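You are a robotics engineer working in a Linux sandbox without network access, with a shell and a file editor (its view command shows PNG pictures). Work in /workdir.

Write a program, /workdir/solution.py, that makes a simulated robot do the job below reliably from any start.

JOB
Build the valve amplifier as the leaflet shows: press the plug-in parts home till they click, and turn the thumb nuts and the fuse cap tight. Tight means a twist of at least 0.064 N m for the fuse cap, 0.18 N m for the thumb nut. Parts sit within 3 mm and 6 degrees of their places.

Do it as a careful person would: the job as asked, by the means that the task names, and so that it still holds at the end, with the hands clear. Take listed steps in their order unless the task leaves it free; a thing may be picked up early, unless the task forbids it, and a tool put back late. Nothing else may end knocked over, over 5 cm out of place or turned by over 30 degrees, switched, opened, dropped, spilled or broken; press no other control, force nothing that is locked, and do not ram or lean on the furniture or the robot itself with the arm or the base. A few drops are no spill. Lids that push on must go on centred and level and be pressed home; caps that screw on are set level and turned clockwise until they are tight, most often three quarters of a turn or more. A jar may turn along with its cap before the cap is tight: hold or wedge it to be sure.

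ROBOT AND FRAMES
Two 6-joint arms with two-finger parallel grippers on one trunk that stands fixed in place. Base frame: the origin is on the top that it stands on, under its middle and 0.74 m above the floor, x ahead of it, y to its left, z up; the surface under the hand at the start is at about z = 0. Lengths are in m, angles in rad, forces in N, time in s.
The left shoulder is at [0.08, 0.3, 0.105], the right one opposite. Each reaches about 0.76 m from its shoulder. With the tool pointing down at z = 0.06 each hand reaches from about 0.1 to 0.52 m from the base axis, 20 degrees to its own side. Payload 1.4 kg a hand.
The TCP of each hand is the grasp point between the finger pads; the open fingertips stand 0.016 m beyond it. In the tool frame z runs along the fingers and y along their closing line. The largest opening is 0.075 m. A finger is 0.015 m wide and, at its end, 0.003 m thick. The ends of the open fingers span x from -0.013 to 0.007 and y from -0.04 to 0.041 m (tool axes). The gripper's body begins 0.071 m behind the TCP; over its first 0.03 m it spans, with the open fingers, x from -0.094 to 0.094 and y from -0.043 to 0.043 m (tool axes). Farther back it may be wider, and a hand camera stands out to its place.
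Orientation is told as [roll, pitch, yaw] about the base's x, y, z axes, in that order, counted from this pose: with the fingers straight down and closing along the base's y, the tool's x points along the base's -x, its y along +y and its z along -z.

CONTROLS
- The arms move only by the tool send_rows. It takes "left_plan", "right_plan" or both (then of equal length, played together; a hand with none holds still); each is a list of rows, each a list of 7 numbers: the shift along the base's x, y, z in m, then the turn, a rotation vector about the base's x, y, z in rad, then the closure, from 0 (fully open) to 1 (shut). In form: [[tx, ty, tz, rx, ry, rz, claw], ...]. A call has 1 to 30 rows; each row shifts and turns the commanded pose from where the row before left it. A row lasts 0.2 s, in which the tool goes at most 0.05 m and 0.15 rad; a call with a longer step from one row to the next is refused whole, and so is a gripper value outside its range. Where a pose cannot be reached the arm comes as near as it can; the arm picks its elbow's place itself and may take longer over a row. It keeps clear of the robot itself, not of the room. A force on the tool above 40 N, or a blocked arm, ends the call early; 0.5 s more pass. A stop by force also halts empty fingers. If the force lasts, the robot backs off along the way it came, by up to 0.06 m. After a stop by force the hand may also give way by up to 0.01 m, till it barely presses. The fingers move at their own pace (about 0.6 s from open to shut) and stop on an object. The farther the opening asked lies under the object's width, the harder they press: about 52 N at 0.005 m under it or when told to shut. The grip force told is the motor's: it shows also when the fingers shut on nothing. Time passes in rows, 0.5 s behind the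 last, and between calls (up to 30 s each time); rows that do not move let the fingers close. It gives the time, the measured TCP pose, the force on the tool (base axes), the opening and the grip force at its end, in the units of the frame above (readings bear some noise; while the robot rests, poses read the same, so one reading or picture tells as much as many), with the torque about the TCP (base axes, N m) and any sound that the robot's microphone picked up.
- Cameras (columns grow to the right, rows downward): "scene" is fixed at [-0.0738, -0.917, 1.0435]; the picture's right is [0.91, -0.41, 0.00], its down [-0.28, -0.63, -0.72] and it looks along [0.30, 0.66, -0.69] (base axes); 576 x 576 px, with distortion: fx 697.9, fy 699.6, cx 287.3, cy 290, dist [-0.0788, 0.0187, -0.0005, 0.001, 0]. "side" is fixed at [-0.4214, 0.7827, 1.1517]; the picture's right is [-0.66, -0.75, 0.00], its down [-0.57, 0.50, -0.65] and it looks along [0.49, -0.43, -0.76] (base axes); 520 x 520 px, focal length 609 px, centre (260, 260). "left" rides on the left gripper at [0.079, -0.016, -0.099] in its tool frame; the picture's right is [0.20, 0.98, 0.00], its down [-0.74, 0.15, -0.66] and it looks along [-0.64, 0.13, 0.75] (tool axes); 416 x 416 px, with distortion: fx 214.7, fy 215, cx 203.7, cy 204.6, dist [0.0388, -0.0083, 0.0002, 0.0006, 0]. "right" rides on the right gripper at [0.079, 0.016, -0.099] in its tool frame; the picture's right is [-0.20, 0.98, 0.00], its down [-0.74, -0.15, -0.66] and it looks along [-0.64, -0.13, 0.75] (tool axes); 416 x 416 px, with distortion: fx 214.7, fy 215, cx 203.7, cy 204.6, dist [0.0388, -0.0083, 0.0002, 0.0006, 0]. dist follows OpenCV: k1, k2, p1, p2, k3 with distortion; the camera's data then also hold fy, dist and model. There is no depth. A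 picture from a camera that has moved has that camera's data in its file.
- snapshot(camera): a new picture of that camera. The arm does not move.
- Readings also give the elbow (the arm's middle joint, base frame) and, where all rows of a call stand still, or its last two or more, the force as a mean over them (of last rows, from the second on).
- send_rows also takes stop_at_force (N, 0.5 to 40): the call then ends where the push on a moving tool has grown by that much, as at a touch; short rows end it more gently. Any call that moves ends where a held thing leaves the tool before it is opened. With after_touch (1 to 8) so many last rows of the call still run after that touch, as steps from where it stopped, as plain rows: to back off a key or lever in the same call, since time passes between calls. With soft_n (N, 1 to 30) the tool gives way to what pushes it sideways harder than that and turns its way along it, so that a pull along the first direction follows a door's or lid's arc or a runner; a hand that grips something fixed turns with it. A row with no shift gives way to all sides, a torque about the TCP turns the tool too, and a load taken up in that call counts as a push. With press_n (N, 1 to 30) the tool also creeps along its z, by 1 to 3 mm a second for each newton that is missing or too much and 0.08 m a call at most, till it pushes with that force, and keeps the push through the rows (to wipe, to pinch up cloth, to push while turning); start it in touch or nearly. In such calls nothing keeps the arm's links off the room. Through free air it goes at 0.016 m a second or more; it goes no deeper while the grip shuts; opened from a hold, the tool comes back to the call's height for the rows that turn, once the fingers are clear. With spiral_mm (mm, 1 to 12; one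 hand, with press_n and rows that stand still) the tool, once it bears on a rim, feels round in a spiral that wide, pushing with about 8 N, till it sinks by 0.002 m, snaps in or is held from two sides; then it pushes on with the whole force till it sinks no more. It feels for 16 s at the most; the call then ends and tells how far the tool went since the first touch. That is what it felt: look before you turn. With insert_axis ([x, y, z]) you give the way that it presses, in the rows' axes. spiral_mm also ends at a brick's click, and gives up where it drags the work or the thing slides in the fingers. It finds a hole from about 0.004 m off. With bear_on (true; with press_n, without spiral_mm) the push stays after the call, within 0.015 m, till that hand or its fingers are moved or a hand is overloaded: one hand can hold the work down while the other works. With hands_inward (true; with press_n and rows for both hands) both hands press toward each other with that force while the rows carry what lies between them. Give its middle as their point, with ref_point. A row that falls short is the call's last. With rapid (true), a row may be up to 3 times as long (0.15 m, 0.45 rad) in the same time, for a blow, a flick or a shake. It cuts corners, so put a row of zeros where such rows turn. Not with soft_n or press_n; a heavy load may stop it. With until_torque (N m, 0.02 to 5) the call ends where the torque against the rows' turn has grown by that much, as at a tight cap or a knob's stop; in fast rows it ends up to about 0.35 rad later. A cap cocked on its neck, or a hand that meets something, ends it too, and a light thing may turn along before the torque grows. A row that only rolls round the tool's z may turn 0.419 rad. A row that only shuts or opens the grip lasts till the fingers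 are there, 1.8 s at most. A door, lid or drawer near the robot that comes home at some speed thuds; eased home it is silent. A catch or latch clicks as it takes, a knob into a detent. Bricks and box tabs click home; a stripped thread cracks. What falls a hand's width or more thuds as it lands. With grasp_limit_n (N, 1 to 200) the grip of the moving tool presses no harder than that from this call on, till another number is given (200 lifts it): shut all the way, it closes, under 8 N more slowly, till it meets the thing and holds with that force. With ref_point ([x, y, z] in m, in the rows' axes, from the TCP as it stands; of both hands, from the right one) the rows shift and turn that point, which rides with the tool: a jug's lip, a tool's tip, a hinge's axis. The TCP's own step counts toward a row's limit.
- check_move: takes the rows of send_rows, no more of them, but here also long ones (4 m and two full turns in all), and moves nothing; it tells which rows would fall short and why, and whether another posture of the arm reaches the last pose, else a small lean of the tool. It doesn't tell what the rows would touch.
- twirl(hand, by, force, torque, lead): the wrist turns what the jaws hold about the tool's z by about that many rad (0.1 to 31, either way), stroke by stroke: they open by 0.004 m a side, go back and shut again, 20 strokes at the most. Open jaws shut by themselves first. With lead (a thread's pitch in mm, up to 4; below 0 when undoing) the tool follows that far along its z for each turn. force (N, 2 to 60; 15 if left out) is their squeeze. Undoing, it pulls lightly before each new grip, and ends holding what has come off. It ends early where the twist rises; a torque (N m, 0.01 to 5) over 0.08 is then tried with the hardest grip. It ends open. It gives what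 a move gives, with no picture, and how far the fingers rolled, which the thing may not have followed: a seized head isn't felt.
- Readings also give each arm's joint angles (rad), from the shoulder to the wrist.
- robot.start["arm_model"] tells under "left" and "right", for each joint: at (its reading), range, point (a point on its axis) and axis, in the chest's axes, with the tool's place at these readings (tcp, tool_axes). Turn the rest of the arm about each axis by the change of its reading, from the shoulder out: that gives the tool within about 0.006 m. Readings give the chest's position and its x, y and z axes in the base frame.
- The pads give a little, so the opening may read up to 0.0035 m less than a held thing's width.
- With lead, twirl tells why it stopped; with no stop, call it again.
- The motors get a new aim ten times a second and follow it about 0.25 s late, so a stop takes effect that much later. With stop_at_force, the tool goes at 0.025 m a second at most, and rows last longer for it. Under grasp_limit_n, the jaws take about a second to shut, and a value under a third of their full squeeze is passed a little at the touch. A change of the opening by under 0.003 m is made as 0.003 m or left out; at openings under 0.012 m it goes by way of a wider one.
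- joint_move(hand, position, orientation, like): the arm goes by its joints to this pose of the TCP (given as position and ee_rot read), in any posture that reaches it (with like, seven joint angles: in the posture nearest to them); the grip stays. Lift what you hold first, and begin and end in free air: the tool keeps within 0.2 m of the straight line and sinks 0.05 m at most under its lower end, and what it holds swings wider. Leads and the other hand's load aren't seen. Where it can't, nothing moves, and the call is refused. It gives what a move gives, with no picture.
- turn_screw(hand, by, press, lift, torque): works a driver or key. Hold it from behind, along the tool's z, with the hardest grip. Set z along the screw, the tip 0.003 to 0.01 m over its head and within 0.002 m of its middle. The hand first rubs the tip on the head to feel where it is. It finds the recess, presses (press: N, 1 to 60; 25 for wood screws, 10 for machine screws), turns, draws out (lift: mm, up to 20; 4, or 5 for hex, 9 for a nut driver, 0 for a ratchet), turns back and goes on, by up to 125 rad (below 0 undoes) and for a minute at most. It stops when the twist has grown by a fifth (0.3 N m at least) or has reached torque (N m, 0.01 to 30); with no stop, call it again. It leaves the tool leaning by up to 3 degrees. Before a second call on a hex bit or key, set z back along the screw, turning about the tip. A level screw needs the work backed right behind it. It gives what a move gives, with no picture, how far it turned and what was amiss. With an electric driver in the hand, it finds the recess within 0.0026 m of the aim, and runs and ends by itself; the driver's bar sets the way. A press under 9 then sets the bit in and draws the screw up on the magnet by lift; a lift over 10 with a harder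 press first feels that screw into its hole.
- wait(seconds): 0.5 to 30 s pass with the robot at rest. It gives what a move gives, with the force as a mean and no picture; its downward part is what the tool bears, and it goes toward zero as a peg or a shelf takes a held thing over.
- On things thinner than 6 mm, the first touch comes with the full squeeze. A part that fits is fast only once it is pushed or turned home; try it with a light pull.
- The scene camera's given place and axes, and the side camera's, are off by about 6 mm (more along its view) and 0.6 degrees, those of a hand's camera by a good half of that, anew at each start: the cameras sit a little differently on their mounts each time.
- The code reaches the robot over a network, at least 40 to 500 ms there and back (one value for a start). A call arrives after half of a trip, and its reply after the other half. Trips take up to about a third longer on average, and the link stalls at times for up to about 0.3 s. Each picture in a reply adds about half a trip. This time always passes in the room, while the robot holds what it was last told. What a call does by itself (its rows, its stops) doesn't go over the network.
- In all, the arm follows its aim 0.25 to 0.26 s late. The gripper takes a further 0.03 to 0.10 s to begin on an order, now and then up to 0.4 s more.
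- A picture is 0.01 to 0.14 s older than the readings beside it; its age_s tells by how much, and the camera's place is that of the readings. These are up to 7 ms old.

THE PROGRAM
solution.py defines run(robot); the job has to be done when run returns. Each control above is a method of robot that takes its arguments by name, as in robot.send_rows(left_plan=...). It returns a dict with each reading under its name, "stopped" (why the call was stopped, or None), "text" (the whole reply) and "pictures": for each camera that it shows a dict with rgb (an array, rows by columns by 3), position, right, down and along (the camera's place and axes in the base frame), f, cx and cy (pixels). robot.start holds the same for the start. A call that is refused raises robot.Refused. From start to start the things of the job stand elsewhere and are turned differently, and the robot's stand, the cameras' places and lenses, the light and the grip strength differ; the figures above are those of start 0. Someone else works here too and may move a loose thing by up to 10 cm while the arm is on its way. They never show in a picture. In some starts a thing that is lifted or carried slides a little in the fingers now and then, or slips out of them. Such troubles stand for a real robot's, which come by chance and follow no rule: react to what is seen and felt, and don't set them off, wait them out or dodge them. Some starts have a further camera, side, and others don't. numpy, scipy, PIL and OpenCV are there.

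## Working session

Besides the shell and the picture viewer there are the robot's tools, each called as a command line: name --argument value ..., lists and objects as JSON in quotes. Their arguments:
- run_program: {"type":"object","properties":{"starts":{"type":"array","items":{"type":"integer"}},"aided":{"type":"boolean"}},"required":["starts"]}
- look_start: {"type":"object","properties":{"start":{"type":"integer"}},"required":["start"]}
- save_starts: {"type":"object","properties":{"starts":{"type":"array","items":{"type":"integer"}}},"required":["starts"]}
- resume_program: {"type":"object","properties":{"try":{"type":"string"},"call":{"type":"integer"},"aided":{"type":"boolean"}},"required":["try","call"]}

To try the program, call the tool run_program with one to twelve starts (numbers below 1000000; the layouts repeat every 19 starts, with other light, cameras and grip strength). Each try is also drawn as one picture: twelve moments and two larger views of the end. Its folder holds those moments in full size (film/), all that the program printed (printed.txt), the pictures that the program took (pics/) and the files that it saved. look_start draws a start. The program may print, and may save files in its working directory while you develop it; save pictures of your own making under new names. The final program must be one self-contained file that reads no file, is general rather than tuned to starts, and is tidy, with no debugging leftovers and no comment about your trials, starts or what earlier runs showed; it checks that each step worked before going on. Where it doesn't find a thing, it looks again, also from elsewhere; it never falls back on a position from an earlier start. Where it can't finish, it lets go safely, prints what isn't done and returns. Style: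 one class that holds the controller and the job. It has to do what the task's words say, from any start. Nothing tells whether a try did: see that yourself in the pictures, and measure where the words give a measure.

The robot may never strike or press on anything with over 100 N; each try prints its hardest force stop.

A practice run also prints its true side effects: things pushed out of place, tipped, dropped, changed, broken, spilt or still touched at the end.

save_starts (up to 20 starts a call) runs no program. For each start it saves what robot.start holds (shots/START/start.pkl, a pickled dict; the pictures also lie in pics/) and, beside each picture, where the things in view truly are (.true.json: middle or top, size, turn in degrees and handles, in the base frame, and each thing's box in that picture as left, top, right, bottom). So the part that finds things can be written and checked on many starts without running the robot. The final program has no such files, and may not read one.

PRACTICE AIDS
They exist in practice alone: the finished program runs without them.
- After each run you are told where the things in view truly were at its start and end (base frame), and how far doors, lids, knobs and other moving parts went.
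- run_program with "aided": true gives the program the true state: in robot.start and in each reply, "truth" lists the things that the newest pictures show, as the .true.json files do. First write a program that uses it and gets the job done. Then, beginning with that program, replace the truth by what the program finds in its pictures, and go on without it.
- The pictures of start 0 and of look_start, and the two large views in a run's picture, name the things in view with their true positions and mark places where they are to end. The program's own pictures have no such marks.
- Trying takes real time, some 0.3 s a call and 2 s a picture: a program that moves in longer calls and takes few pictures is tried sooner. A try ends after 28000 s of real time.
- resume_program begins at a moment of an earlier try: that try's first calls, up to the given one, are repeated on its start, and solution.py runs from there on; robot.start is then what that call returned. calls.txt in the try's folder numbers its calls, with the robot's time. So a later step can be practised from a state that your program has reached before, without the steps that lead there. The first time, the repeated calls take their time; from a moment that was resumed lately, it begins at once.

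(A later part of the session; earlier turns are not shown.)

```bash
cd /workdir && cat src/40_plan.py
```

```text
# ---------------------------------------------------------------- planning and calibration

LEVERS = np.array([.5, .6, .45, .28, .22, .14])     # how far each joint moves the hand at most, per radian


def between(a, b, step=.02):
    """Postures from a to b, so near together that nothing on the arm jumps by more than step."""
    return np.linspace(a, b, int(np.linalg.norm((b - a) * LEVERS) * 1.3 / step) + 2)


def find_way(free, start, goal, random):
    """Corners of a way from one posture to another on which free(postures) holds, or None."""
    def clear(a, b):
        return free(between(a, b)).all()

    def trace(tree, index):
        return [] if index is None else trace(tree, tree[index][1]) + [tree[index][0]]

    def grow(tree, target):
        index = int(np.argmin([np.linalg.norm((q - target) * LEVERS) for q, _ in tree]))
        line = between(tree[index][0], target)
        count = int(np.argmin(np.r_[free(line), False]))
        if count == len(line) or count > 2:
            tree.append((line[count - 1 if count == len(line) else count - 2], index))
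        return count == len(line)

    if clear(start, goal):
        return [start, goal]
    trees = [(start, None)], [(goal, None)]
    for attempt in range(300):
        first, second = trees[attempt % 2], trees[1 - attempt % 2]
        target = start + (goal - start) * random.random() + random.normal(size=6) * min(.25 + attempt / 80, .9)
        grow(first, np.clip(target - [0, .25, .15, 0, 0, 0], LOWER + [.1, .1, .4, .1, .1, .1], UPPER - .1))
        if grow(second, first[-1][0]):
            way = trace(trees[0], len(trees[0]) - 1) + trace(trees[1], len(trees[1]) - 1)[-2::-1]
            for _ in range(2):
                dense = [q for a, b in zip(way, way[1:]) for q in between(a, b, .12)[:-1]] + way[-1:]
                way, index = dense[:1], 0
                while index < len(dense) - 1:
                    index = next(k for k in range(len(dense) - 1, index, -1) if k == index + 1 or clear(dense[index], dense[k]))
                    way.append(dense[index])
                way.reverse()
            return way
    return None


def rows_along(hand, aims, pace=1.):
    """Rows that take the commanded joint angles through these aims, starting and ending gently."""
    def rows(q):
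        T = link_frames(pose(None, ROOT[hand]), q)[:, 6]
        return np.c_[np.diff(T[:, :3, 3], axis=0),
                     Rotation.from_matrix(T[1:, :3, :3] @ T[:-1, :3, :3].transpose(0, 2, 1)).as_rotvec()]

    aims = np.vstack([between(a, b, .01)[:-1] for a, b in zip(aims, aims[1:])] + [aims[-1]])
    fine = rows(aims)
    needed = np.max([np.linalg.norm(fine[:, :3], axis=1) / .048, np.linalg.norm(fine[:, 3:], axis=1) / .145,
                     abs(np.diff(aims, axis=0)).max(1) / .25], axis=0)
    time = np.r_[0, np.cumsum(needed / pace + 1e-9)]
    for count in itertools.count(1):
        steps = np.minimum(np.minimum(np.arange(count), np.arange(count)[::-1]) + 1, 2.5) / 2.5
        if steps.sum() >= time[-1]:
            marks = np.r_[0, steps.cumsum()] * time[-1] / steps.sum()
            return list(rows(np.array([np.interp(marks, time, joint) for joint in aims.T]).T))


def grasp(height, lean=0., depth=0.):
    """The tool in a part's frame: it points at the axis at this height, leans from it, and stays back by depth."""
    return shift(z=height) @ turn(Y, lean) @ DOWN @ shift(z=-depth)


def turns(count=24):
    return np.array([turn(Z, angle) for angle in np.arange(count) * 2 * np.pi / count])


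def shifts(direction, lengths):
    return np.array([pose(None, direction * length) for length in lengths])


def spins(kind, count=30):
    """The turns about its z that leave a part as it is."""
    return turns(2 if kind == "guard" else count)


def top_grasps(kind):
    """Grasps along a part's axis, leaning more or less, and what each costs."""
    leans = np.array([0, -8, 8, -15, 16, 24, 32]) * DEG
    offsets = np.array([0, -30, 30, -58, 58, -85, 85] if kind == "guard" else [0]) * MM
    return (np.array([shift(x) @ grasp(PARTS[kind].hold, lean) for x in offsets for lean in leans]),
            np.add.outer((offsets / .05) ** 2, 5 * abs(leans)).ravel())


def meeting_grasps(giver, grip, kind, grasps, costs):
    """The taker's grasps with its fingers across the giver's, so that each hand centres the part one way, and their costs."""
    def hand_at(hand, T, stages):
        balls = [robot_balls(hand, np.tile(T @ shift(z=-back), (7, 1, 1)), PARTS[kind].width + spare) for back, spare in stages]
        return [np.concatenate([part[len(LINK_BALLS):] for part in parts]) for parts in zip(*balls)]

    across = math.atan2(grip[1, 1], grip[1, 0])
    grasps = np.vstack([turn(Z, across + half) @ grasps for half in (0, np.pi)])
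    costs = np.tile(np.array(costs, float), 2)
    giving = hand_at(giver, np.eye(4), ((0, 0), (0, .014), (.012, .014), (.03, .014)))
    for k, held in enumerate(grasps):
        centres, radii = hand_at(OTHER[giver], grip @ held, ((0, 0), (0, .022), (.02, .022)))
        gaps = (cdist(centres, giving[0]) - giving[1]).min(1) - radii
        costs[k] += np.inf if gaps.min() < MM else (np.maximum(1 - gaps / (.004 + radii), 0) ** 2).sum() / 6
    return grasps, costs


def side_grasps(heights, tilts, rolls, skews=(0,)):
    """Grasps across a lying part, whose x is up, and what each costs. A tilt is an angle and whether the hand is turned round."""
    options = list(itertools.product(heights, tilts, rolls, skews))
    return (np.array([shift(z=height) @ turn(X, skew * DEG) @ turn(Z, roll * DEG) @ grasp(0, (90 + tilt) * DEG) @ turn(Z, np.pi * back)
                      for height, (tilt, back), roll, skew in options]),
            np.array([(tilt / 50) ** 2 + (roll / 20) ** 2 + (skew / 18) ** 2 for _, (tilt, _), roll, skew in options]))


def lying(kind):
    """The pose of a round part that lies at the origin, along x."""
    radius, _, middle = SHAPES[kind].half
    return along(X, radius * Z, Z) @ shift(z=-middle)


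def tipped(kind, angle):
    """The pose of a part that is tipped by an angle from the way it rests, and touches the mat."""
    T = turn(Y, angle) @ (lying(kind) if PARTS[kind].inset else np.eye(4))
    balls = balls_of(thing(kind, T))
    return shift(z=(balls[:, 3] - apply(T, balls[:, :3])[:, 2]).max() * (angle != 0)) @ T


def at_rest(item):
    """The pose in which a part that is let go on the mat comes to rest."""
    axis = item.T[:3, 2]
    if PARTS[item.kind].inset or (item.kind != "guard" and abs(axis[2]) < .5):
        rest, height = along(axis * [1, 1, 0], centre(item), Z), item.shape.half[0]
    else:
        rest, height = along(np.sign(axis[2]) * Z, centre(item), item.T[:3, 0]), item.shape.half[2]
    rest[2, 3] = height
    return rest @ shift(*-item.shape.middle)


@functools.lru_cache(None)
def foot_grasps(giver, kind):
    """Grasps by the foot of a lying part, and what each costs together with each top grasp of the other hand."""
    grasps, costs = side_grasps([PARTS[kind].inset], [(0, 0), (15, 0), (-15, 0), (28, 0), (30, 1), (40, 1)], (0, -10, 10, -20, 20))
    held = grasps @ shifts(-Z, clear_of_mat(lying(kind) @ grasps, PARTS[kind].width + .022))
    tops = top_grasps(kind)[0]
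    meetings = np.array([meeting_grasps(giver, inverse(T), kind, tops, np.zeros(len(tops)))[1] for T in held])
    return grasps, costs[:, None] + meetings.reshape(len(held), 2, -1).min(1) / 2


def all_round(kind, grasps, costs):
    """These grasps from all sides."""
    return (spins(kind)[:, None] @ grasps).reshape(-1, 4, 4), np.tile(costs, len(spins(kind)))


def any_grasps(item):
    """Grasps that are good enough to move a part to a better spot."""
    middle = item.shape.middle[2]
    if item.kind == "guard":
        return all_round(item.kind, *top_grasps(item.kind))
    if lies(item):
        heights = middle + max(middle - 14 * MM, 0) * np.array([0, -.5, .5, -1, 1])
        grasps, costs = side_grasps(heights, itertools.product(range(-50, 51, 10), (0, 1)), range(-32, 33, 8), (0, -25, 25, -42, 42))
        return grasps, costs + np.repeat(abs(heights - middle) * 15, len(costs) // 5)
    leans = np.arange(-60, 61, 5)
    grasps = np.array([grasp(max(middle, 2 * middle - 16 * MM), lean * DEG, 4 * MM) for lean in leans])
    return all_round(item.kind, grasps if item.T[2, 2] > 0 else shift(z=2 * middle) @ turn(X, np.pi) @ grasps, (leans / 35) ** 2)


def clear_of_mat(tools, width, gap=1.5 * MM):
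    """How far each tool pose has to stay back for its fingers to keep a gap from the mat."""
    fingers = FINGER_BALLS[:9] + [0, width / 2, 0, 0]
    fingers = np.vstack([fingers, fingers * [1, -1, 1, 1]])
    lowest = (tools[:, 2, :3] @ fingers[:, :3].T - fingers[:, 3]).min(1) + tools[:, 2, 3]
    return np.maximum(gap - lowest, 0) / -tools[:, 2, 2]


# What differs between an arm and its readings: the root's pose, the joints' zeros, the camera's seat, and sag.
MOUNT = {"left": from_twist([-.5987, -.4877, 1.3038, .079, -.0164, -.0994]),
         "right": from_twist([-.5147, -.6322, 1.6907, .079, .0164, -.0994])}
MODEL_SPREAD = np.array([.012] * 3 + [.008] * 3 + [.02] * 3 + [.05] * 3 + [.004] * 3 + [.002, .002, .006]
                        + [1e-6, .05, .05, .15, .15, .15])
CHASSIS_SPREAD = np.array([.02, .02, .02])          # turn, x, y
VIEW_NOISE = np.array([.0012] * 3 + [.0003] * 3)    # of a camera's pose, beyond the model


def arm_model(hand, values):
    return Record(root=pose(None, ROOT[hand]) @ from_twist(values[:6]), zero=values[6:12],
                  mount=MOUNT[hand] @ from_twist(values[12:18]), sag=values[18:])


def true_angles(model, motor, way=0):
    return motor + model.zero + model.sag * gravity_load(model.root, motor) - BACKLASH * way


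def motor_angles(model, q, way=0):
    return q - model.zero - model.sag * gravity_load(model.root, q - model.zero) + BACKLASH * way


def seen_from(frame, axes, points):
    """Twists in a frame of turns about these lines."""
    R = frame[:3, :3]
    return np.c_[axes @ R, np.cross(axes, frame[:3, 3] - points) @ R].T


def camera_slopes(hand, values, motor, way, chassis):
    """A hand camera's pose, and how it moves against the chassis with both arms' models and the chassis' pose."""
    model = arm_model(hand, values.reshape(-1)[:48].reshape(2, 24)[HANDS.index(hand)])
    frames = link_frames(model.root, true_angles(model, motor, way))
    T = frames[6] @ model.mount
    joints = seen_from(T, *joint_lines(frames))
    slides = np.r_[np.zeros((3, 3)), T[:3, :3].T]
    own = np.hstack([seen_from(T, np.eye(3), ROOT[hand]), slides, joints, np.eye(6), joints * gravity_load(model.root, motor)])
    both = [own, 0 * own] if hand == "left" else [0 * own, own]
    return T, np.hstack(both + [-seen_from(T, Z[None], chassis[:3, 3]), -slides[:, :2]])


def view_weight(told):
    """Information on a camera's pose from its picture, less what the model of the arm cannot follow."""
    return np.linalg.inv(np.linalg.inv(told + np.eye(6)) + np.diag(VIEW_NOISE ** 2))


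def fit_models(sights, guess, values):
    """Both arms' models and the chassis' pose from sights of it; gives the values, that pose and their covariance."""
    prior = 1 / np.r_[MODEL_SPREAD, MODEL_SPREAD, CHASSIS_SPREAD] ** 2
    for round_ in range(5):
        chassis = shift(*values[49:]) @ guess @ turn(Z, values[48])
        H, g = np.diag(prior), -prior * values
        for sight in sights:
            T, J = camera_slopes(sight.hand, values, sight.motor, sight.way, chassis)
            error = to_twist(inverse(T) @ chassis @ sight.T)
            weight = sight.weight / (1 + (round_ > 1) * error @ sight.weight @ error / 30)
            H, g = H + J.T @ weight @ J, g + J.T @ weight @ error
        values = values + np.linalg.solve(H, g)
    return values, shift(*values[49:]) @ guess @ turn(Z, values[48]), np.linalg.inv(H)
```

```bash
cd /workdir && cat src/50_control.py
```

```text
PARKED = {hand: np.array([.5 * SIDE[hand], -.35, 1.55, 1.2, 0, 0]) for hand in HANDS}
ASIDE = {hand: np.array([2.2 * SIDE[hand], -.25, 1.5, 1.4, 0, 0]) for hand in HANDS}
FRICTION = np.array([.8, 2.7, 2.3, 7, 7.5, 8.5]) * 1e-3      # how far each joint trails its command
STIFFNESS = np.array([450, 450, 450, 10, 10, 10])            # N m per radian


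class Builder:
    """The controller of both arms, and the job."""

    def __init__(self, robot):
        self.robot = robot
        self.random = np.random.default_rng(0)
        self.things = [thing("stand", np.eye(4)), thing("bases", np.eye(4))]
        self.mats = dict.fromkeys(robot.start["pictures"], MAT)
        self.cameras = {name: given_pose(picture) for name, picture in robot.start["pictures"].items() if name not in HANDS}
        self.lenses = {name: lens_of(picture) for name, picture in robot.start["pictures"].items()}
        self.arms = {hand: Record(model=arm_model(hand, np.zeros(24)), trim=np.eye(4), motor=None, way=np.zeros(6),
                                  claw=0., load=None, grip=None) for hand in HANDS}
        self.clicked, self.fitted, self.in_work, self.parked, self.misses = False, {}, None, PARKED, []
        self.reply = self.read(robot.start)
        for arm in self.arms.values():
            arm.aim = arm.motor

    # ------------------------------------------------------------ the state of the arms

    def read(self, reply):
        self.clicked |= "snap" in reply["text"] or "click" in reply["text"]
        for hand, arm in self.arms.items():
            j, s = reply[hand + "_joint angles"], -SIDE[hand]
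            motor = np.array([s * j[0], j[1], j[3], j[4], s * (np.pi / 2 - j[5]), s * j[6]])
            R = Rotation.from_euler("xyz", reply[hand + "_ee_rot"]).as_matrix()
            from_pose = joint_angles(pose(None, ROOT[hand]), pose(R @ DOWN[:3, :3], reply[hand + "_position"]))
            if (abs(from_pose - motor) < .02).all():
                motor = (motor + from_pose) / 2
            if arm.motor is not None:
                arm.way = np.where(abs(motor - arm.motor) > .003, np.sign(motor - arm.motor), arm.way)
            arm.motor, arm.width = motor, reply[hand + "_width"]
            arm.force, arm.torque = np.array(reply[hand + "_contact_force"]), np.array(reply[hand + "_ft_torque"])
            if arm.load:
                arm.load.T = self.tool(hand) @ arm.grip
        return reply

    def posture(self, hand):
        arm = self.arms[hand]
        return true_angles(arm.model, arm.motor, arm.way)

    def root(self, hand):
        return self.arms[hand].trim @ self.arms[hand].model.root

    def tool(self, hand):
        return link_frames(self.root(hand), self.posture(hand))[6]

    def reach(self, hand, T):
        return joint_angles(self.root(hand), T)

    def reach_or_fail(self, hand, T):
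        q = self.reach(hand, T)
        if np.isnan(q).any():
            raise RuntimeError(f"out of the {hand} arm's reach")
        return q

    def leant(self, hand, T):
        """The pose leant outward about its TCP by as little as the arm's reach and limits ask."""
        axis = np.cross(unit((T[:3, 3] - ROOT[hand]) * [1, 1, 0]), Z)
        poses = np.array([pose(turn(axis, angle * DEG)[:3, :3] @ T[:3, :3], T[:3, 3]) for angle in range(0, 31, 2)])
        return poses[np.minimum(joint_margin(self.reach(hand, poses) - self.arms[hand].model.zero), .04).argmax()]

    def balls(self, hand, q=None, width=None, load=None):
        q = self.posture(hand) if q is None else q
        return robot_balls(hand, link_frames(self.root(hand), q), self.arms[hand].width if width is None else width, load)

    def load_balls(self, item, grip):
        if item is None:
            return None
        balls = balls_of(item)
        return np.c_[apply(grip, balls[:, :3]), balls[:, 3]]

    def surroundings(self, skip=()):
        """The solids that stand about, without the loads and the things to skip."""
        skip = [id(item) for item in list(skip) + [arm.load for arm in self.arms.values()]]
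        return solids_of([item for item in self.things if id(item) not in skip])

    def gaps(self, hand, postures, solids, width=None, load=None, other=None, floor=0.):
        """Distance of each of the arm's balls from the mat, the solids, the arm and other balls; -1 out of reach."""
        postures = np.asarray(postures)
        valid = joint_margin(postures - self.arms[hand].model.zero) > 0
        centres, radii = self.balls(hand, postures[valid], width, load)
        links = len(LINK_BALLS)
        least = np.minimum(gap_to_solids(centres, radii, solids), centres[..., 2] - radii - floor * (radii < .005))
        own = np.linalg.norm(centres[:, links:, None] - centres[:, None, :12], axis=-1) - radii[links:, None] - radii[:12]
        least[:, links:] = np.minimum(least[:, links:], own.min(2) - .004)
        if other is not None:
            apart = (cdist(centres.reshape(-1, 3), other[0]) - other[1]).min(1)
            least = np.minimum(least, apart.reshape(least.shape) - radii)
        gaps = np.full(postures.shape[:-1] + (len(radii) - 3,), -1.)
        gaps[valid] = least[:, 3:]
        return gaps

    def clearance(self, *arguments, **options):
        return self.gaps(*arguments, **options).min(-1)

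    def is_clear(self, hand, postures, margin):
        """Whether these postures keep a margin from everything, with the other arm parked."""
        return self.clearance(hand, postures, self.surroundings(), other=self.other_balls(hand, self.parked)) > margin

    def other_balls(self, hand, postures=None):
        """The other arm's balls, with the room that the robot wants round its links."""
        other = self.arms[OTHER[hand]]
        centres, radii = self.balls(OTHER[hand], postures and postures[OTHER[hand]], load=self.load_balls(other.load, other.grip))
        return centres, radii + np.pad(np.where(np.arange(len(LINK_BALLS)) < 4, .004, .025), (0, len(radii) - len(LINK_BALLS)))

    # ------------------------------------------------------------ moving

    def send(self, hand, rows, **options):
        """Plays rows of shifts and turns with the hand's present closure; tells whether they ran to their end."""
        rows = [[float(v) for v in row] + [float(self.arms[hand].claw)] for row in rows]
        for first in range(0, len(rows), 30):
            self.reply = self.read(self.robot.send_rows(**{hand + "_plan": rows[first:first + 30]}, **options))
            if self.reply["stopped"]:
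                return False
        return True

    def drive(self, hand, *legs, pace=1., rest=0, touch=False, **options):
        """Goes through legs of postures, leading each joint by what its friction takes.

        In free air the command is then known from where the arm got to; in touch it is kept as it was given.
        """
        arm = self.arms[hand]
        aim, way, rows = arm.aim, arm.way, []
        at = true_angles(arm.model, aim - way * FRICTION, way)
        for leg in legs:
            aims = [aim]
            for q in leg:
                moves = abs(q - at) > FRICTION / 3
                way, at = np.where(moves, np.sign(q - at), way), np.where(moves, q, at)
                aims.append(motor_angles(arm.model, at, way) + way * FRICTION)
            aim, rows = aims[-1], rows + rows_along(hand, aims, pace)
        done = self.send(hand, rows + [np.zeros(6)] * rest, **options)
        if not done:
            arm.aim = arm.motor
        else:
            arm.way, arm.aim = way, aim if touch else arm.motor + way * FRICTION
        return done

    def travel(self, hand, goal, margin=.012, rest=0):
        """Goes round everything to a posture; nearer than margin only at the ends, or where there is no other way."""
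        arm = self.arms[hand]
        solids, load, balls = self.surroundings(), self.load_balls(arm.load, arm.grip), self.other_balls(hand)
        ends = np.clip([self.posture(hand), goal], LOWER + arm.model.zero + .002, UPPER + arm.model.zero - .002)
        if not abs(ends[1] - goal).max() < .03:
            raise RuntimeError(f"out of the {hand} arm's reach")
        width = max(arm.width, OPEN * (1 - arm.claw))
        room = self.clearance(hand, ends, solids, width, load, balls)

        def free(postures):
            away = np.linalg.norm((postures[:, None] - ends) * LEVERS, axis=-1)
            needed = care * np.minimum(margin, ((room - .002) / care + .1 * away).min(1))
            return self.clearance(hand, postures, solids, width, load, balls) > needed

        for care in (1, .6, .3):
            way = find_way(free, *ends, self.random)
            if way:
                break
        else:
            raise RuntimeError(f"no free way for the {hand} arm")
        if not self.drive(hand, *[[q] for q in way[1:]], rest=rest):
            raise RuntimeError(f"the {hand} arm was stopped: {self.reply['stopped']}")
        if np.linalg.norm((self.posture(hand) - ends[1]) * LEVERS) > .1:
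            raise RuntimeError(f"the {hand} arm fell short")

    def park(self, hand):
        if abs(self.posture(hand) - self.parked[hand]).max() > .1:
            self.travel(hand, self.parked[hand], .02)

    def line(self, hand, start, end, step=.015):
        """Postures that take the tool straight from one pose to another."""
        motion = to_twist(inverse(start) @ end)
        count = int(max(np.linalg.norm(motion[3:]) / step, np.linalg.norm(motion[:3]) / .14)) + 1
        return self.reach_or_fail(hand, np.array([start @ from_twist(motion * k / count) for k in range(1, count + 1)]))

    def glide(self, hand, T, step=.015, **options):
        return self.drive(hand, self.line(hand, self.tool(hand), T, step), **options)

    def settle(self, hand, T, tip=0., within=.7 * MM, tries=3):
        """Corrects the tool till the point that lies tip beyond it rests where this pose puts it, or bears on something."""
        for _ in range(tries):
            q, now = self.posture(hand), self.tool(hand)
            point, error = apply(now, tip * Z), apply(T, tip * Z) - apply(now, tip * Z)
            if error[2] < 0 and self.arms[hand].force[2] > 12:
                break
            if np.linalg.norm(to_twist(inverse(now) @ T)[:3]) > 1.2 * DEG or np.linalg.norm(error) > 5 * MM:
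                self.glide(hand, T, rest=1)
            elif np.linalg.norm(error) > within:
                axes, points = joint_lines(link_frames(self.root(hand), q))
                q[:3] += np.linalg.solve(np.cross(axes, point - points)[:3].T, error)
                self.drive(hand, [q], rest=1)

    def bear(self, hand, T, force, tip=None, pace=.15):
        """Goes to a pose with the joints led so far that a point of the tool, or the held part's foot, pushes with a force."""
        q = self.reach_or_fail(hand, T)
        axes, points = joint_lines(link_frames(self.root(hand), q))
        tip = self.arms[hand].grip[:, 3] if tip is None else tip
        lead = np.cross(axes, (T @ tip)[:3] - points) @ force / STIFFNESS
        return self.drive(hand, [np.clip(q + lead, LOWER - .01, UPPER + .01)], pace=pace, rest=1, touch=True)

    def set_fingers(self, hand, width, **options):
        self.arms[hand].claw = float(np.clip(1 - width / OPEN, 0, 1))
        self.send(hand, [np.zeros(6)], **options)

    # ------------------------------------------------------------ looking

    def look(self, camera):
        picture = self.robot.snapshot(camera=camera)["pictures"][camera]
        T = self.tool(camera) @ self.arms[camera].model.mount if camera in HANDS else self.cameras[camera]
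        centres, radii = (np.concatenate(part) for part in zip(*map(self.balls, HANDS)))
        lens, image = lens_of(picture), cv2.GaussianBlur(picture["rgb"].astype(np.float32), (0, 0), .6)
        mask = free_of(lens, len(image), apply(inverse(T), centres), radii)
        mask[int(.69 * len(mask)):] *= camera not in HANDS
        self.mats[camera] = mat_tint(image, mask, self.mats[camera])
        return Record(image=image, lens=lens, T=T, mask=mask, mat=self.mats[camera])

    def look_from(self, hand, posture, margin=.015):
        self.park(OTHER[hand])
        self.travel(hand, posture, margin, rest=2)
        return self.look(hand)

    def about(self, item):
        """The things that may show beside this one."""
        return [other for other in self.things if other is not item and other.kind not in ("room", "bases")]

    def lookouts(self, hand, lowest, count, farthest=.48):
        """Postures drawn by chance that keep the hand above a height, and its camera's poses there."""
        q = self.random.uniform([-2, -.7, .7, .2, -.9, -1.9], [2, 1.1, 2.6, 1.4, .9, 1.9], (count, 6))
        frames = link_frames(self.root(hand), q)
        cameras = frames[:, 6] @ self.arms[hand].model.mount
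        good = (frames[:, 6, 2, 3] > lowest) & (cameras[:, 2, 3] > lowest + .02) & (frames[:, 6, 2, 2] < -.2)
        good &= (frames[:, 6, 0, 3] > .02) & (frames[:, 6, 0, 3] < farthest)
        return q[good], cameras[good]

    def in_sight(self, hand, cameras, points):
        """Points in the frames of these camera poses, and whether they show beyond the fingers."""
        local = (points.reshape(-1, 3) - cameras[:, None, :3, 3]) @ cameras[:, :3, :3]
        local = local.reshape(len(cameras), *points.shape)
        u, v = np.moveaxis(local[..., :2] / np.maximum(local[..., 2:], 1e-3), -1, 0)
        return local, (abs(u) < .85) & (v > -.85) & ((v < -.15) | ((u > -.25) & (u < .15) & (v < .3)))

    def find_chassis(self):
        """Finds the chassis and the table roughly in the fixed cameras."""
        for swing in (1, 0, -1):
            for hand in HANDS:
                self.drive(hand, [PARKED[hand] * [swing, 1, 1, 1, 1, 1]])
            for camera in self.cameras:
                view = self.look(camera)
                fits = [fit_edges(thing("chassis", T), [view], [], T, [.01, .01, .1, .03, .03, .005], (8, 5, 3, 2, 2))
                        for T in chassis_guesses(view)]
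                best = max(fits, key=lambda fit: fit.share * fit.count)
                if best.share > .55 and best.count > 300:
                    self.chassis = thing("chassis", planar(*best.T[:2, 3], math.atan2(best.T[1, 0], best.T[0, 0])))
                    self.room = thing("room", shift(y=table_middle(view)))
                    self.things += [self.chassis, self.room]
                    self.things += [thing("leaflet", self.room.T @ shift(.53, .12 * side) @ LEAFLET_LEAN) for side in BOTH]
                    return
        raise RuntimeError("the chassis is not to be seen")

    def calibrate(self, count=10):
        """Learns how each arm truly stands, and where the chassis is, from views of it in many postures."""
        guess, sights = self.chassis.T, []
        values, _, covariance = fit_models(sights, guess, np.zeros(51))
        marks = plane_grid((-.15, -.1), (.16, .11), .05, PLATE * MM).reshape(-1, 3)
        for hand in HANDS:
            for _ in range(2 * count):
                seen = sum(sight.hand == hand for sight in sights)
                if seen == count:
                    break
                self.travel(hand, self.best_lookout(hand, apply(self.chassis.T, marks), values, covariance, seen),
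                            .035 if seen < 3 else .02, rest=2)
                view, arm = self.look(hand), self.arms[hand]
                J = camera_slopes(hand, values, arm.motor, arm.way, self.chassis.T)[1]
                doubt = J @ covariance @ J.T
                T = self.chassis.T
                if np.trace(doubt[:3, :3]) > .015 ** 2:
                    T = search_edges(view, self.chassis, [], view.T, 1.5 * doubt, self.random)
                fit = fit_edges(thing("chassis", T), [view], [], view.T, [.05] * 3 + [.02] * 3, (12, 8, 5, 3, 2, 2))
                if fit.share > .55 and fit.count > 150:
                    sights.append(Record(hand=hand, motor=arm.motor, way=arm.way, T=inverse(fit.T) @ view.T,
                                         weight=view_weight(fit.told * 100 / fit.count)))
                    values, self.chassis.T, covariance = fit_models(sights, guess, values)
                    for name, own in zip(HANDS, values[:48].reshape(2, 24)):
                        self.arms[name].model = arm_model(name, own)
            else:
                raise RuntimeError(f"the {hand} camera does not make out the chassis")
            self.travel(hand, PARKED[hand], .02)

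    def best_lookout(self, hand, marks, values, covariance, seen):
        """A clear posture not far off whose view of the marks would tell much about the arm."""
        postures, cameras = self.lookouts(hand, .19 if seen < 3 else .155, 20000)
        local, shown = self.in_sight(hand, cameras, marks)
        worth = (shown / np.linalg.norm(local, axis=-1)).sum(1) * (shown.mean(1) > (.7 if seen < 2 else .4))
        some = self.random.permutation(np.argsort(-worth)[:150])[:80]
        some = some[self.clearance(hand, postures[some], self.surroundings(), other=self.balls(OTHER[hand])) > .04]
        gains = []
        for k in some:
            points = local[k][shown[k]]
            g = np.vstack([np.c_[np.tile(axis, (len(points), 1)), -points[:, :2] @ axis / points[:, 2]] / points[:, 2:]
                           for axis in np.eye(2)]) * self.lenses[hand].f[0]
            slopes = np.c_[np.cross(np.vstack([points, points]), g), g]
            J = camera_slopes(hand, values, postures[k], 0, self.chassis.T)[1]
            gain = np.linalg.slogdet(np.eye(6) + view_weight(slopes.T @ slopes) @ J @ covariance @ J.T)[1]
            gains.append(gain - 2 * np.linalg.norm((postures[k] - self.posture(hand)) * LEVERS))
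        if not gains:
            raise RuntimeError(f"the {hand} camera cannot get a view of the chassis")
        return postures[some[int(np.argmax(gains))]]
```

```bash
cd /workdir && cat src/55_find.py
```

```text
    # ------------------------------------------------------------ finding the parts

    def loose(self, kind=None):
        """The parts, of one kind or of all, that are neither fitted nor held."""
        return [item for item in self.things if item.kind in PARTS and kind in (None, item.kind) and not item.fitted
                and all(item is not arm.load for arm in self.arms.values())]

    def forget(self, items):
        self.things = [item for item in self.things if all(item is not gone for gone in items)]

    def mat_grid(self, cell, z, border=0., middle=None, radius=None):
        """A grid over the mat less a border, or over what lies round a point of it."""
        low, high = TABLE + self.room.T[:2, 3] + [[border], [-border]]
        if middle is not None:
            middle = np.clip(middle[:2], low, high)
            low, high = np.maximum(low, middle - radius), np.minimum(high, middle + radius)
        return plane_grid(low, high, cell, z)

    def views_of(self, spots, wanted=1., earlier=(), ground="mat"):
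        """Takes one view after another, till all these spots are seen as clearly as wanted against their ground."""
        big = [item for item in self.things if item.kind in ("chassis", "stand")]
        spots = spots.reshape(-1, 3)
        spots = spots[gap_to_solids(spots, 0, solids_of(big)) > .01]
        lack = np.full(len(spots), wanted)
        for view in earlier:
            lack = np.maximum(lack - clarity_in(without(view, big, ground), spots), 0)
        owner, views = np.where(spots[:, 1] > 0, *HANDS), list(earlier)
        for hand in HANDS:
            postures, cameras = self.lookouts(hand, .165, 4000)
            local, shown = self.in_sight(hand, cameras, spots)
            hopes = (shown * clarity(cameras[:, None, :3, 3], local[..., 2], spots)).astype(np.float32)
            for _ in range(25):
                gains = np.minimum(hopes, lack) @ (lack * ((owner == hand) | (hand == HANDS[1])))
                some = np.argsort(-gains / (1 + 2 * np.linalg.norm((postures - self.posture(hand)) * LEVERS, axis=1)))[:100]
                some = some[self.is_clear(hand, postures[some], .03)]
                if not len(some) or gains[some[0]] < 1.2 * wanted:
                    break
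                views.append(self.look_from(hand, postures[some[0]], .025))
                lack = np.maximum(lack - clarity_in(without(views[-1], big, ground), spots), 0)
                hopes[:, hopes[some[0]] > 0] *= .85
                hopes[some[0]] = 0
        return views

    def missing(self):
        return [kind for kind in PARTS if self.surplus(kind) < 0]

    def survey(self):
        """Looks the whole mat over and notes anew everything that lies about; more closely where a part is missing."""
        views = []
        for wanted in (1., 2.):
            views = self.views_of(self.mat_grid(.03, .01, .06), wanted, views)
            self.forget(self.loose())
            self.find_furniture(views)
            self.take_stock(views, self.mat_grid(.002, .01, .03))
            self.check_stock()
            if not self.missing():
                return views
        for support in [item for item in self.things if item.kind in TOPS][::-1]:
            for height in (.01, .02):
                if set(self.missing()) & set(ROUND):
                    views = self.views_on(support, views)
                    self.take_stock(views, self.grid_on(support, .002, height), support)
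        return views

    def look_round(self, at, radius):
        """Notes anew the round parts that lie near a point."""
        views = self.views_of(self.mat_grid(radius / 4, .01, .06, at, radius), 2.)
        self.forget([item for item in self.loose() if item.kind in ROUND and abs(centre(item) - at)[:2].max() < radius])
        self.take_stock(views, self.mat_grid(.002, .01, .03, at, radius + .06))

    def grid_on(self, support, cell, height):
        """A grid at a height over the top of the rack or the chassis."""
        return self.mat_grid(cell, TOPS[support.kind][0] + height, 0, support.T[:3, 3], np.linalg.norm(support.shape.half[:2]))

    def views_on(self, support, earlier):
        """Adds views till the top of the rack or the chassis is seen well."""
        (floor, ground), half = TOPS[support.kind], support.shape.half[:2]
        return self.views_of(apply(support.T, plane_grid(.01 - half, half, .025, floor + .012)), 3., earlier, ground)

    def search(self, item):
        """Looks for a part round where it was, and then everywhere."""
        if item.kind in ROUND:
            self.look_round(centre(item), .13)
            self.check_stock()
        if item.kind == "fuse":
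            if not self.find_fuse(self.views_of(self.mat_grid(.03, .01, .06, centre(item), .13), 2.)):
                views = self.survey()
                if not self.find_fuse(views):
                    self.find_fuse(self.views_on(self.chassis, views), self.chassis)
        elif item.kind == "guard" or self.surplus(item.kind) < 0:
            self.survey()

    def surplus(self, kind):
        """How many more loose parts of a kind are noted than are still to be fitted."""
        return sum(item.kind == kind for item in self.things) - len(PARTS[kind].places)

    def check_stock(self):
        """Looks again at the parts of each kind of which there seem to be too many, and sorts out mistaken ones."""
        for item in sorted(self.loose(), key=lambda item: item.gain):
            if self.surplus(item.kind) > 0 and any(item is other for other in self.things):
                self.look_round(centre(item), .05)
        swaps = [(rival.gain / item.gain, item, rival) for item in self.loose() for rival in item.rivals]
        for likeness, item, rival in sorted(swaps, key=lambda swap: -swap[0]):
            if likeness > .6 and self.surplus(item.kind) > 0 > self.surplus(rival.kind):
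                vars(item).update(vars(rival))
        for item in sorted(self.loose(), key=lambda item: item.gain):
            if self.surplus(item.kind) > 0:
                self.forget([item])

    def find_furniture(self, views):
        """Notes the leaflet, the rack with the fuse in it, and the guard, which comes on a cradle."""
        self.forget([item for item in self.things if item.kind in ("leaflet", "rack")])
        grid = self.mat_grid(.005, 0, .04)[:, 96:]
        odd = votes([without(view, self.about(None)) for view in views], grid, unlike_mat)
        _, T = best_rectangle(odd, grid, (.2, .42), np.arange(-20, 21, 2) * DEG)
        self.things.append(thing("leaflet", T @ shift(-.1) @ LEAFLET_LEAN))
        known, grid = [item for item in self.about(None) if item.kind != "cradle"], self.mat_grid(.004, .016, .04)
        warm = votes([without(view, known) for view in views], grid, lambda tint: warmth(tint) > .9)
        score, T = best_rectangle(warm, grid, (.19, .12), np.arange(0, 180, 3) * DEG)
        if score > .5:
            rack = thing("rack", best_fit("rack", [T, T @ turn(Z, np.pi)], views, known, [0, 0, .05, .005, .005, 0]).T)
            self.things.append(rack)
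            if self.surplus("fuse") < 0:
                self.things.append(thing("fuse", rack.T @ FUSE_IN_RACK))
        if self.surplus("guard") < 0:
            self.find_guard(views, warm, grid)
        self.find_cradle(views, warm, grid)

    def find_guard(self, views, warm, grid):
        """Notes the guard where its colour and its edges show: level on its cradle or on the mat, or askew."""
        others = [item for item in self.about(None) if item.kind != "cradle"]
        bare = gap_to_solids(grid, 0, solids_of(others)) > .005
        score, T = best_rectangle(warm * bare, grid, (.316, .046), np.arange(0, 180, 2) * DEG)
        if score > .3:
            level = best_fit("guard", T @ shifts(Z, (0, CRADLE)), views, others, [0, 0, .05, .005, .005, .001])
            askew = best_fit("guard", shift(z=.01) @ T @ shifts(X, (-.015, 0, .015)), views, others,
                             [.1, .08, .05, .005, .005, .008])
            fit = askew if askew.share > level.share + .08 else level
            self.note("guard", "%.2f level %.2f askew %.2f" % (score, level.share, askew.share), fit)
            if fit.share > .4:
                self.things.append(thing("guard", fit.T))

    def find_cradle(self, views, warm, grid):
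        """Notes the guard's cradle: where it was, under the guard, or where wood shows that nothing else explains."""
        before = [item for item in self.things if item.kind == "cradle"]
        self.forget(before)
        poses = [item.T for item in before] + [along(Z, item.T[:3, 3] * [1, 1, 0], item.T[:3, 0])
                                               for item in self.loose("guard") if item.T[2, 3] > CRADLE / 2]
        bare = gap_to_solids(grid, 0, solids_of(self.about(None))) > .01
        score, T = best_rectangle(warm * bare, grid, (.146, .032), np.arange(0, 180, 4) * DEG)
        if score > .55:
            poses.append(T)
        if poses:
            fit = best_fit("cradle", poses, views, self.about(None), [0, 0, .03, .003, .003, 0])
            self.note("cradle", "%d %.2f" % (len(poses), score), fit)
            self.things.append(thing("cradle", fit.T))

    def find_fuse(self, views, support=None):
        """Notes the fuse as lying on the mat and its rack, or on the chassis, if the views show its pale body there."""
        racks = [item for item in self.things if item.kind == "rack"]
        others = [item for item in self.about(None) if item.kind != "fuse"]
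        if support:
            grid = self.grid_on(support, .0015, 3 * MM)
            bare = [without(view, others, "plate") for view in views]
        else:
            grid = self.mat_grid(.0015, 3 * MM, .03)
            grid[..., 2] += RACK * MM * (gap_to_solids(grid, 0, solids_of(racks)) < .003)
            bare = [without(view, [item for item in others if item.kind != "rack"]) for view in views]
        score, T = best_rectangle(paleness(bare, grid), grid, (.02, .005), np.arange(0, 180, 6) * DEG)
        self.note("fuse", "score", (round(score, 2), (T[:2, 3] * 1e3).round()))
        if score < .6:
            return False
        floor = PLATE * MM if support else RACK * MM * (gap_to_solids(T[None, :3, 3], 0, solids_of(racks))[0] < .003)
        fuse = thing("fuse", shift(z=floor) @ T @ lying("fuse"), floor)
        fuse.T = fit_edges(fuse, best_views(views, centre(fuse), 6), others, pose(T[:3, :3], centre(fuse)),
                           [0, 0, .1, .001, .002, 0], (5, 3, 2, 2)).T
        self.forget(self.loose("fuse"))
        self.things.append(fuse)
        return True

    def take_stock(self, views, grid, support=None):
        """Notes the round parts not known yet that the views show on this grid, over the mat or over a support."""
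        if support:
            floor, least, kinds = TOPS[support.kind][0], 1.2e-4, [kind for kind in ROUND if kind in self.missing()]
            over = gap_to_solids(grid, grid[..., 2] - floor, solids_of([support])) < .004
            odd = votes(views, grid, unexpected, self.about(None)) * over
        else:
            floor, least, kinds = 0., 2e-4, ROUND
            odd = votes([without(view, self.about(None)) for view in views], grid, unlike_mat)
        waiting = blobs(odd > .4, grid, least)
        while waiting:
            blob = waiting.pop(0)
            at = blob.grid[blob.cells].mean(0)
            others = [item for item in self.about(None) if np.linalg.norm(centre(item) - at) < np.linalg.norm(item.shape.half) + .15]
            if gap_to_solids(blob.grid[blob.cells], 0, solids_of(others)).max() > .008:
                item = identify(blob, kinds, views, others, floor)
                self.note("blob", blob, item)
                if item:
                    self.things.append(item)
                    waiting += blobs(blob.cells & (gap_to_solids(blob.grid, 0, solids_of([item])) > .004), blob.grid, least)

    def close_view(self, T):
        """The hand and posture for a view of the point T from near by, and as far as can be along its z; or None."""
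        point, cross, options = T[:3, 3], np.array([X, Y, -X, -Y]), [(0, None)]
        for hand in HANDS:
            postures, cameras = self.lookouts(hand, .07, 40000, .6)
            local, shown = self.in_sight(hand, cameras, point + .025 * cross)
            to = unit(cameras[:, :3, 3] - point)
            worth = shown.all(1) * (np.minimum(to @ T[:3, 2], .7) + .2) * (to[:, 2] > .5) / np.maximum(local[..., 2].mean(1), .13)
            some = np.argsort(-worth)[:min((worth > 0).sum(), 800)]
            for k in some[self.is_clear(hand, postures[some], .02)][:60]:
                eye = cameras[k, :3, 3]
                if cast(self.about(None), eye, point + .01 * cross - eye)[0].min() > .86:
                    options.append((worth[k] + 2 - np.linalg.norm((postures[k] - self.posture(hand)) * LEVERS), (hand, postures[k])))
        return max(options, key=lambda option: option[0])[1]

    def inspect(self, item):
        """Looks at the ends of a lying part till it is clear which is its foot; tells whether they can be seen."""
        evidence, others = .2 * (item.kind != "can"), self.about(item)
        for _ in range(3):
            lookouts = [self.close_view(T) for T in ends_of(item)]
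            if not all(lookouts):
                return False
            views = [self.look_from(*lookout) for lookout in lookouts]
            if refine(item, views, others, (.006, .002)).density < .2:
                raise RuntimeError(f"the {item.kind} is not where it was")
            if not PARTS[item.kind].glass:
                item.T = fit_edges(item, views, others, pose(None, centre(item)), [0, 0, .1, .004, .004, .001], (5, 3, 2)).T
            evidence += right_way_round(item, views, others)
            self.note("ends", item.kind, evidence)
            if abs(evidence) > .5:
                break
        if evidence < 0:
            item.T = turned_round(item).T
            refine(item, views, others)
        item.known_end = True
        return True
```

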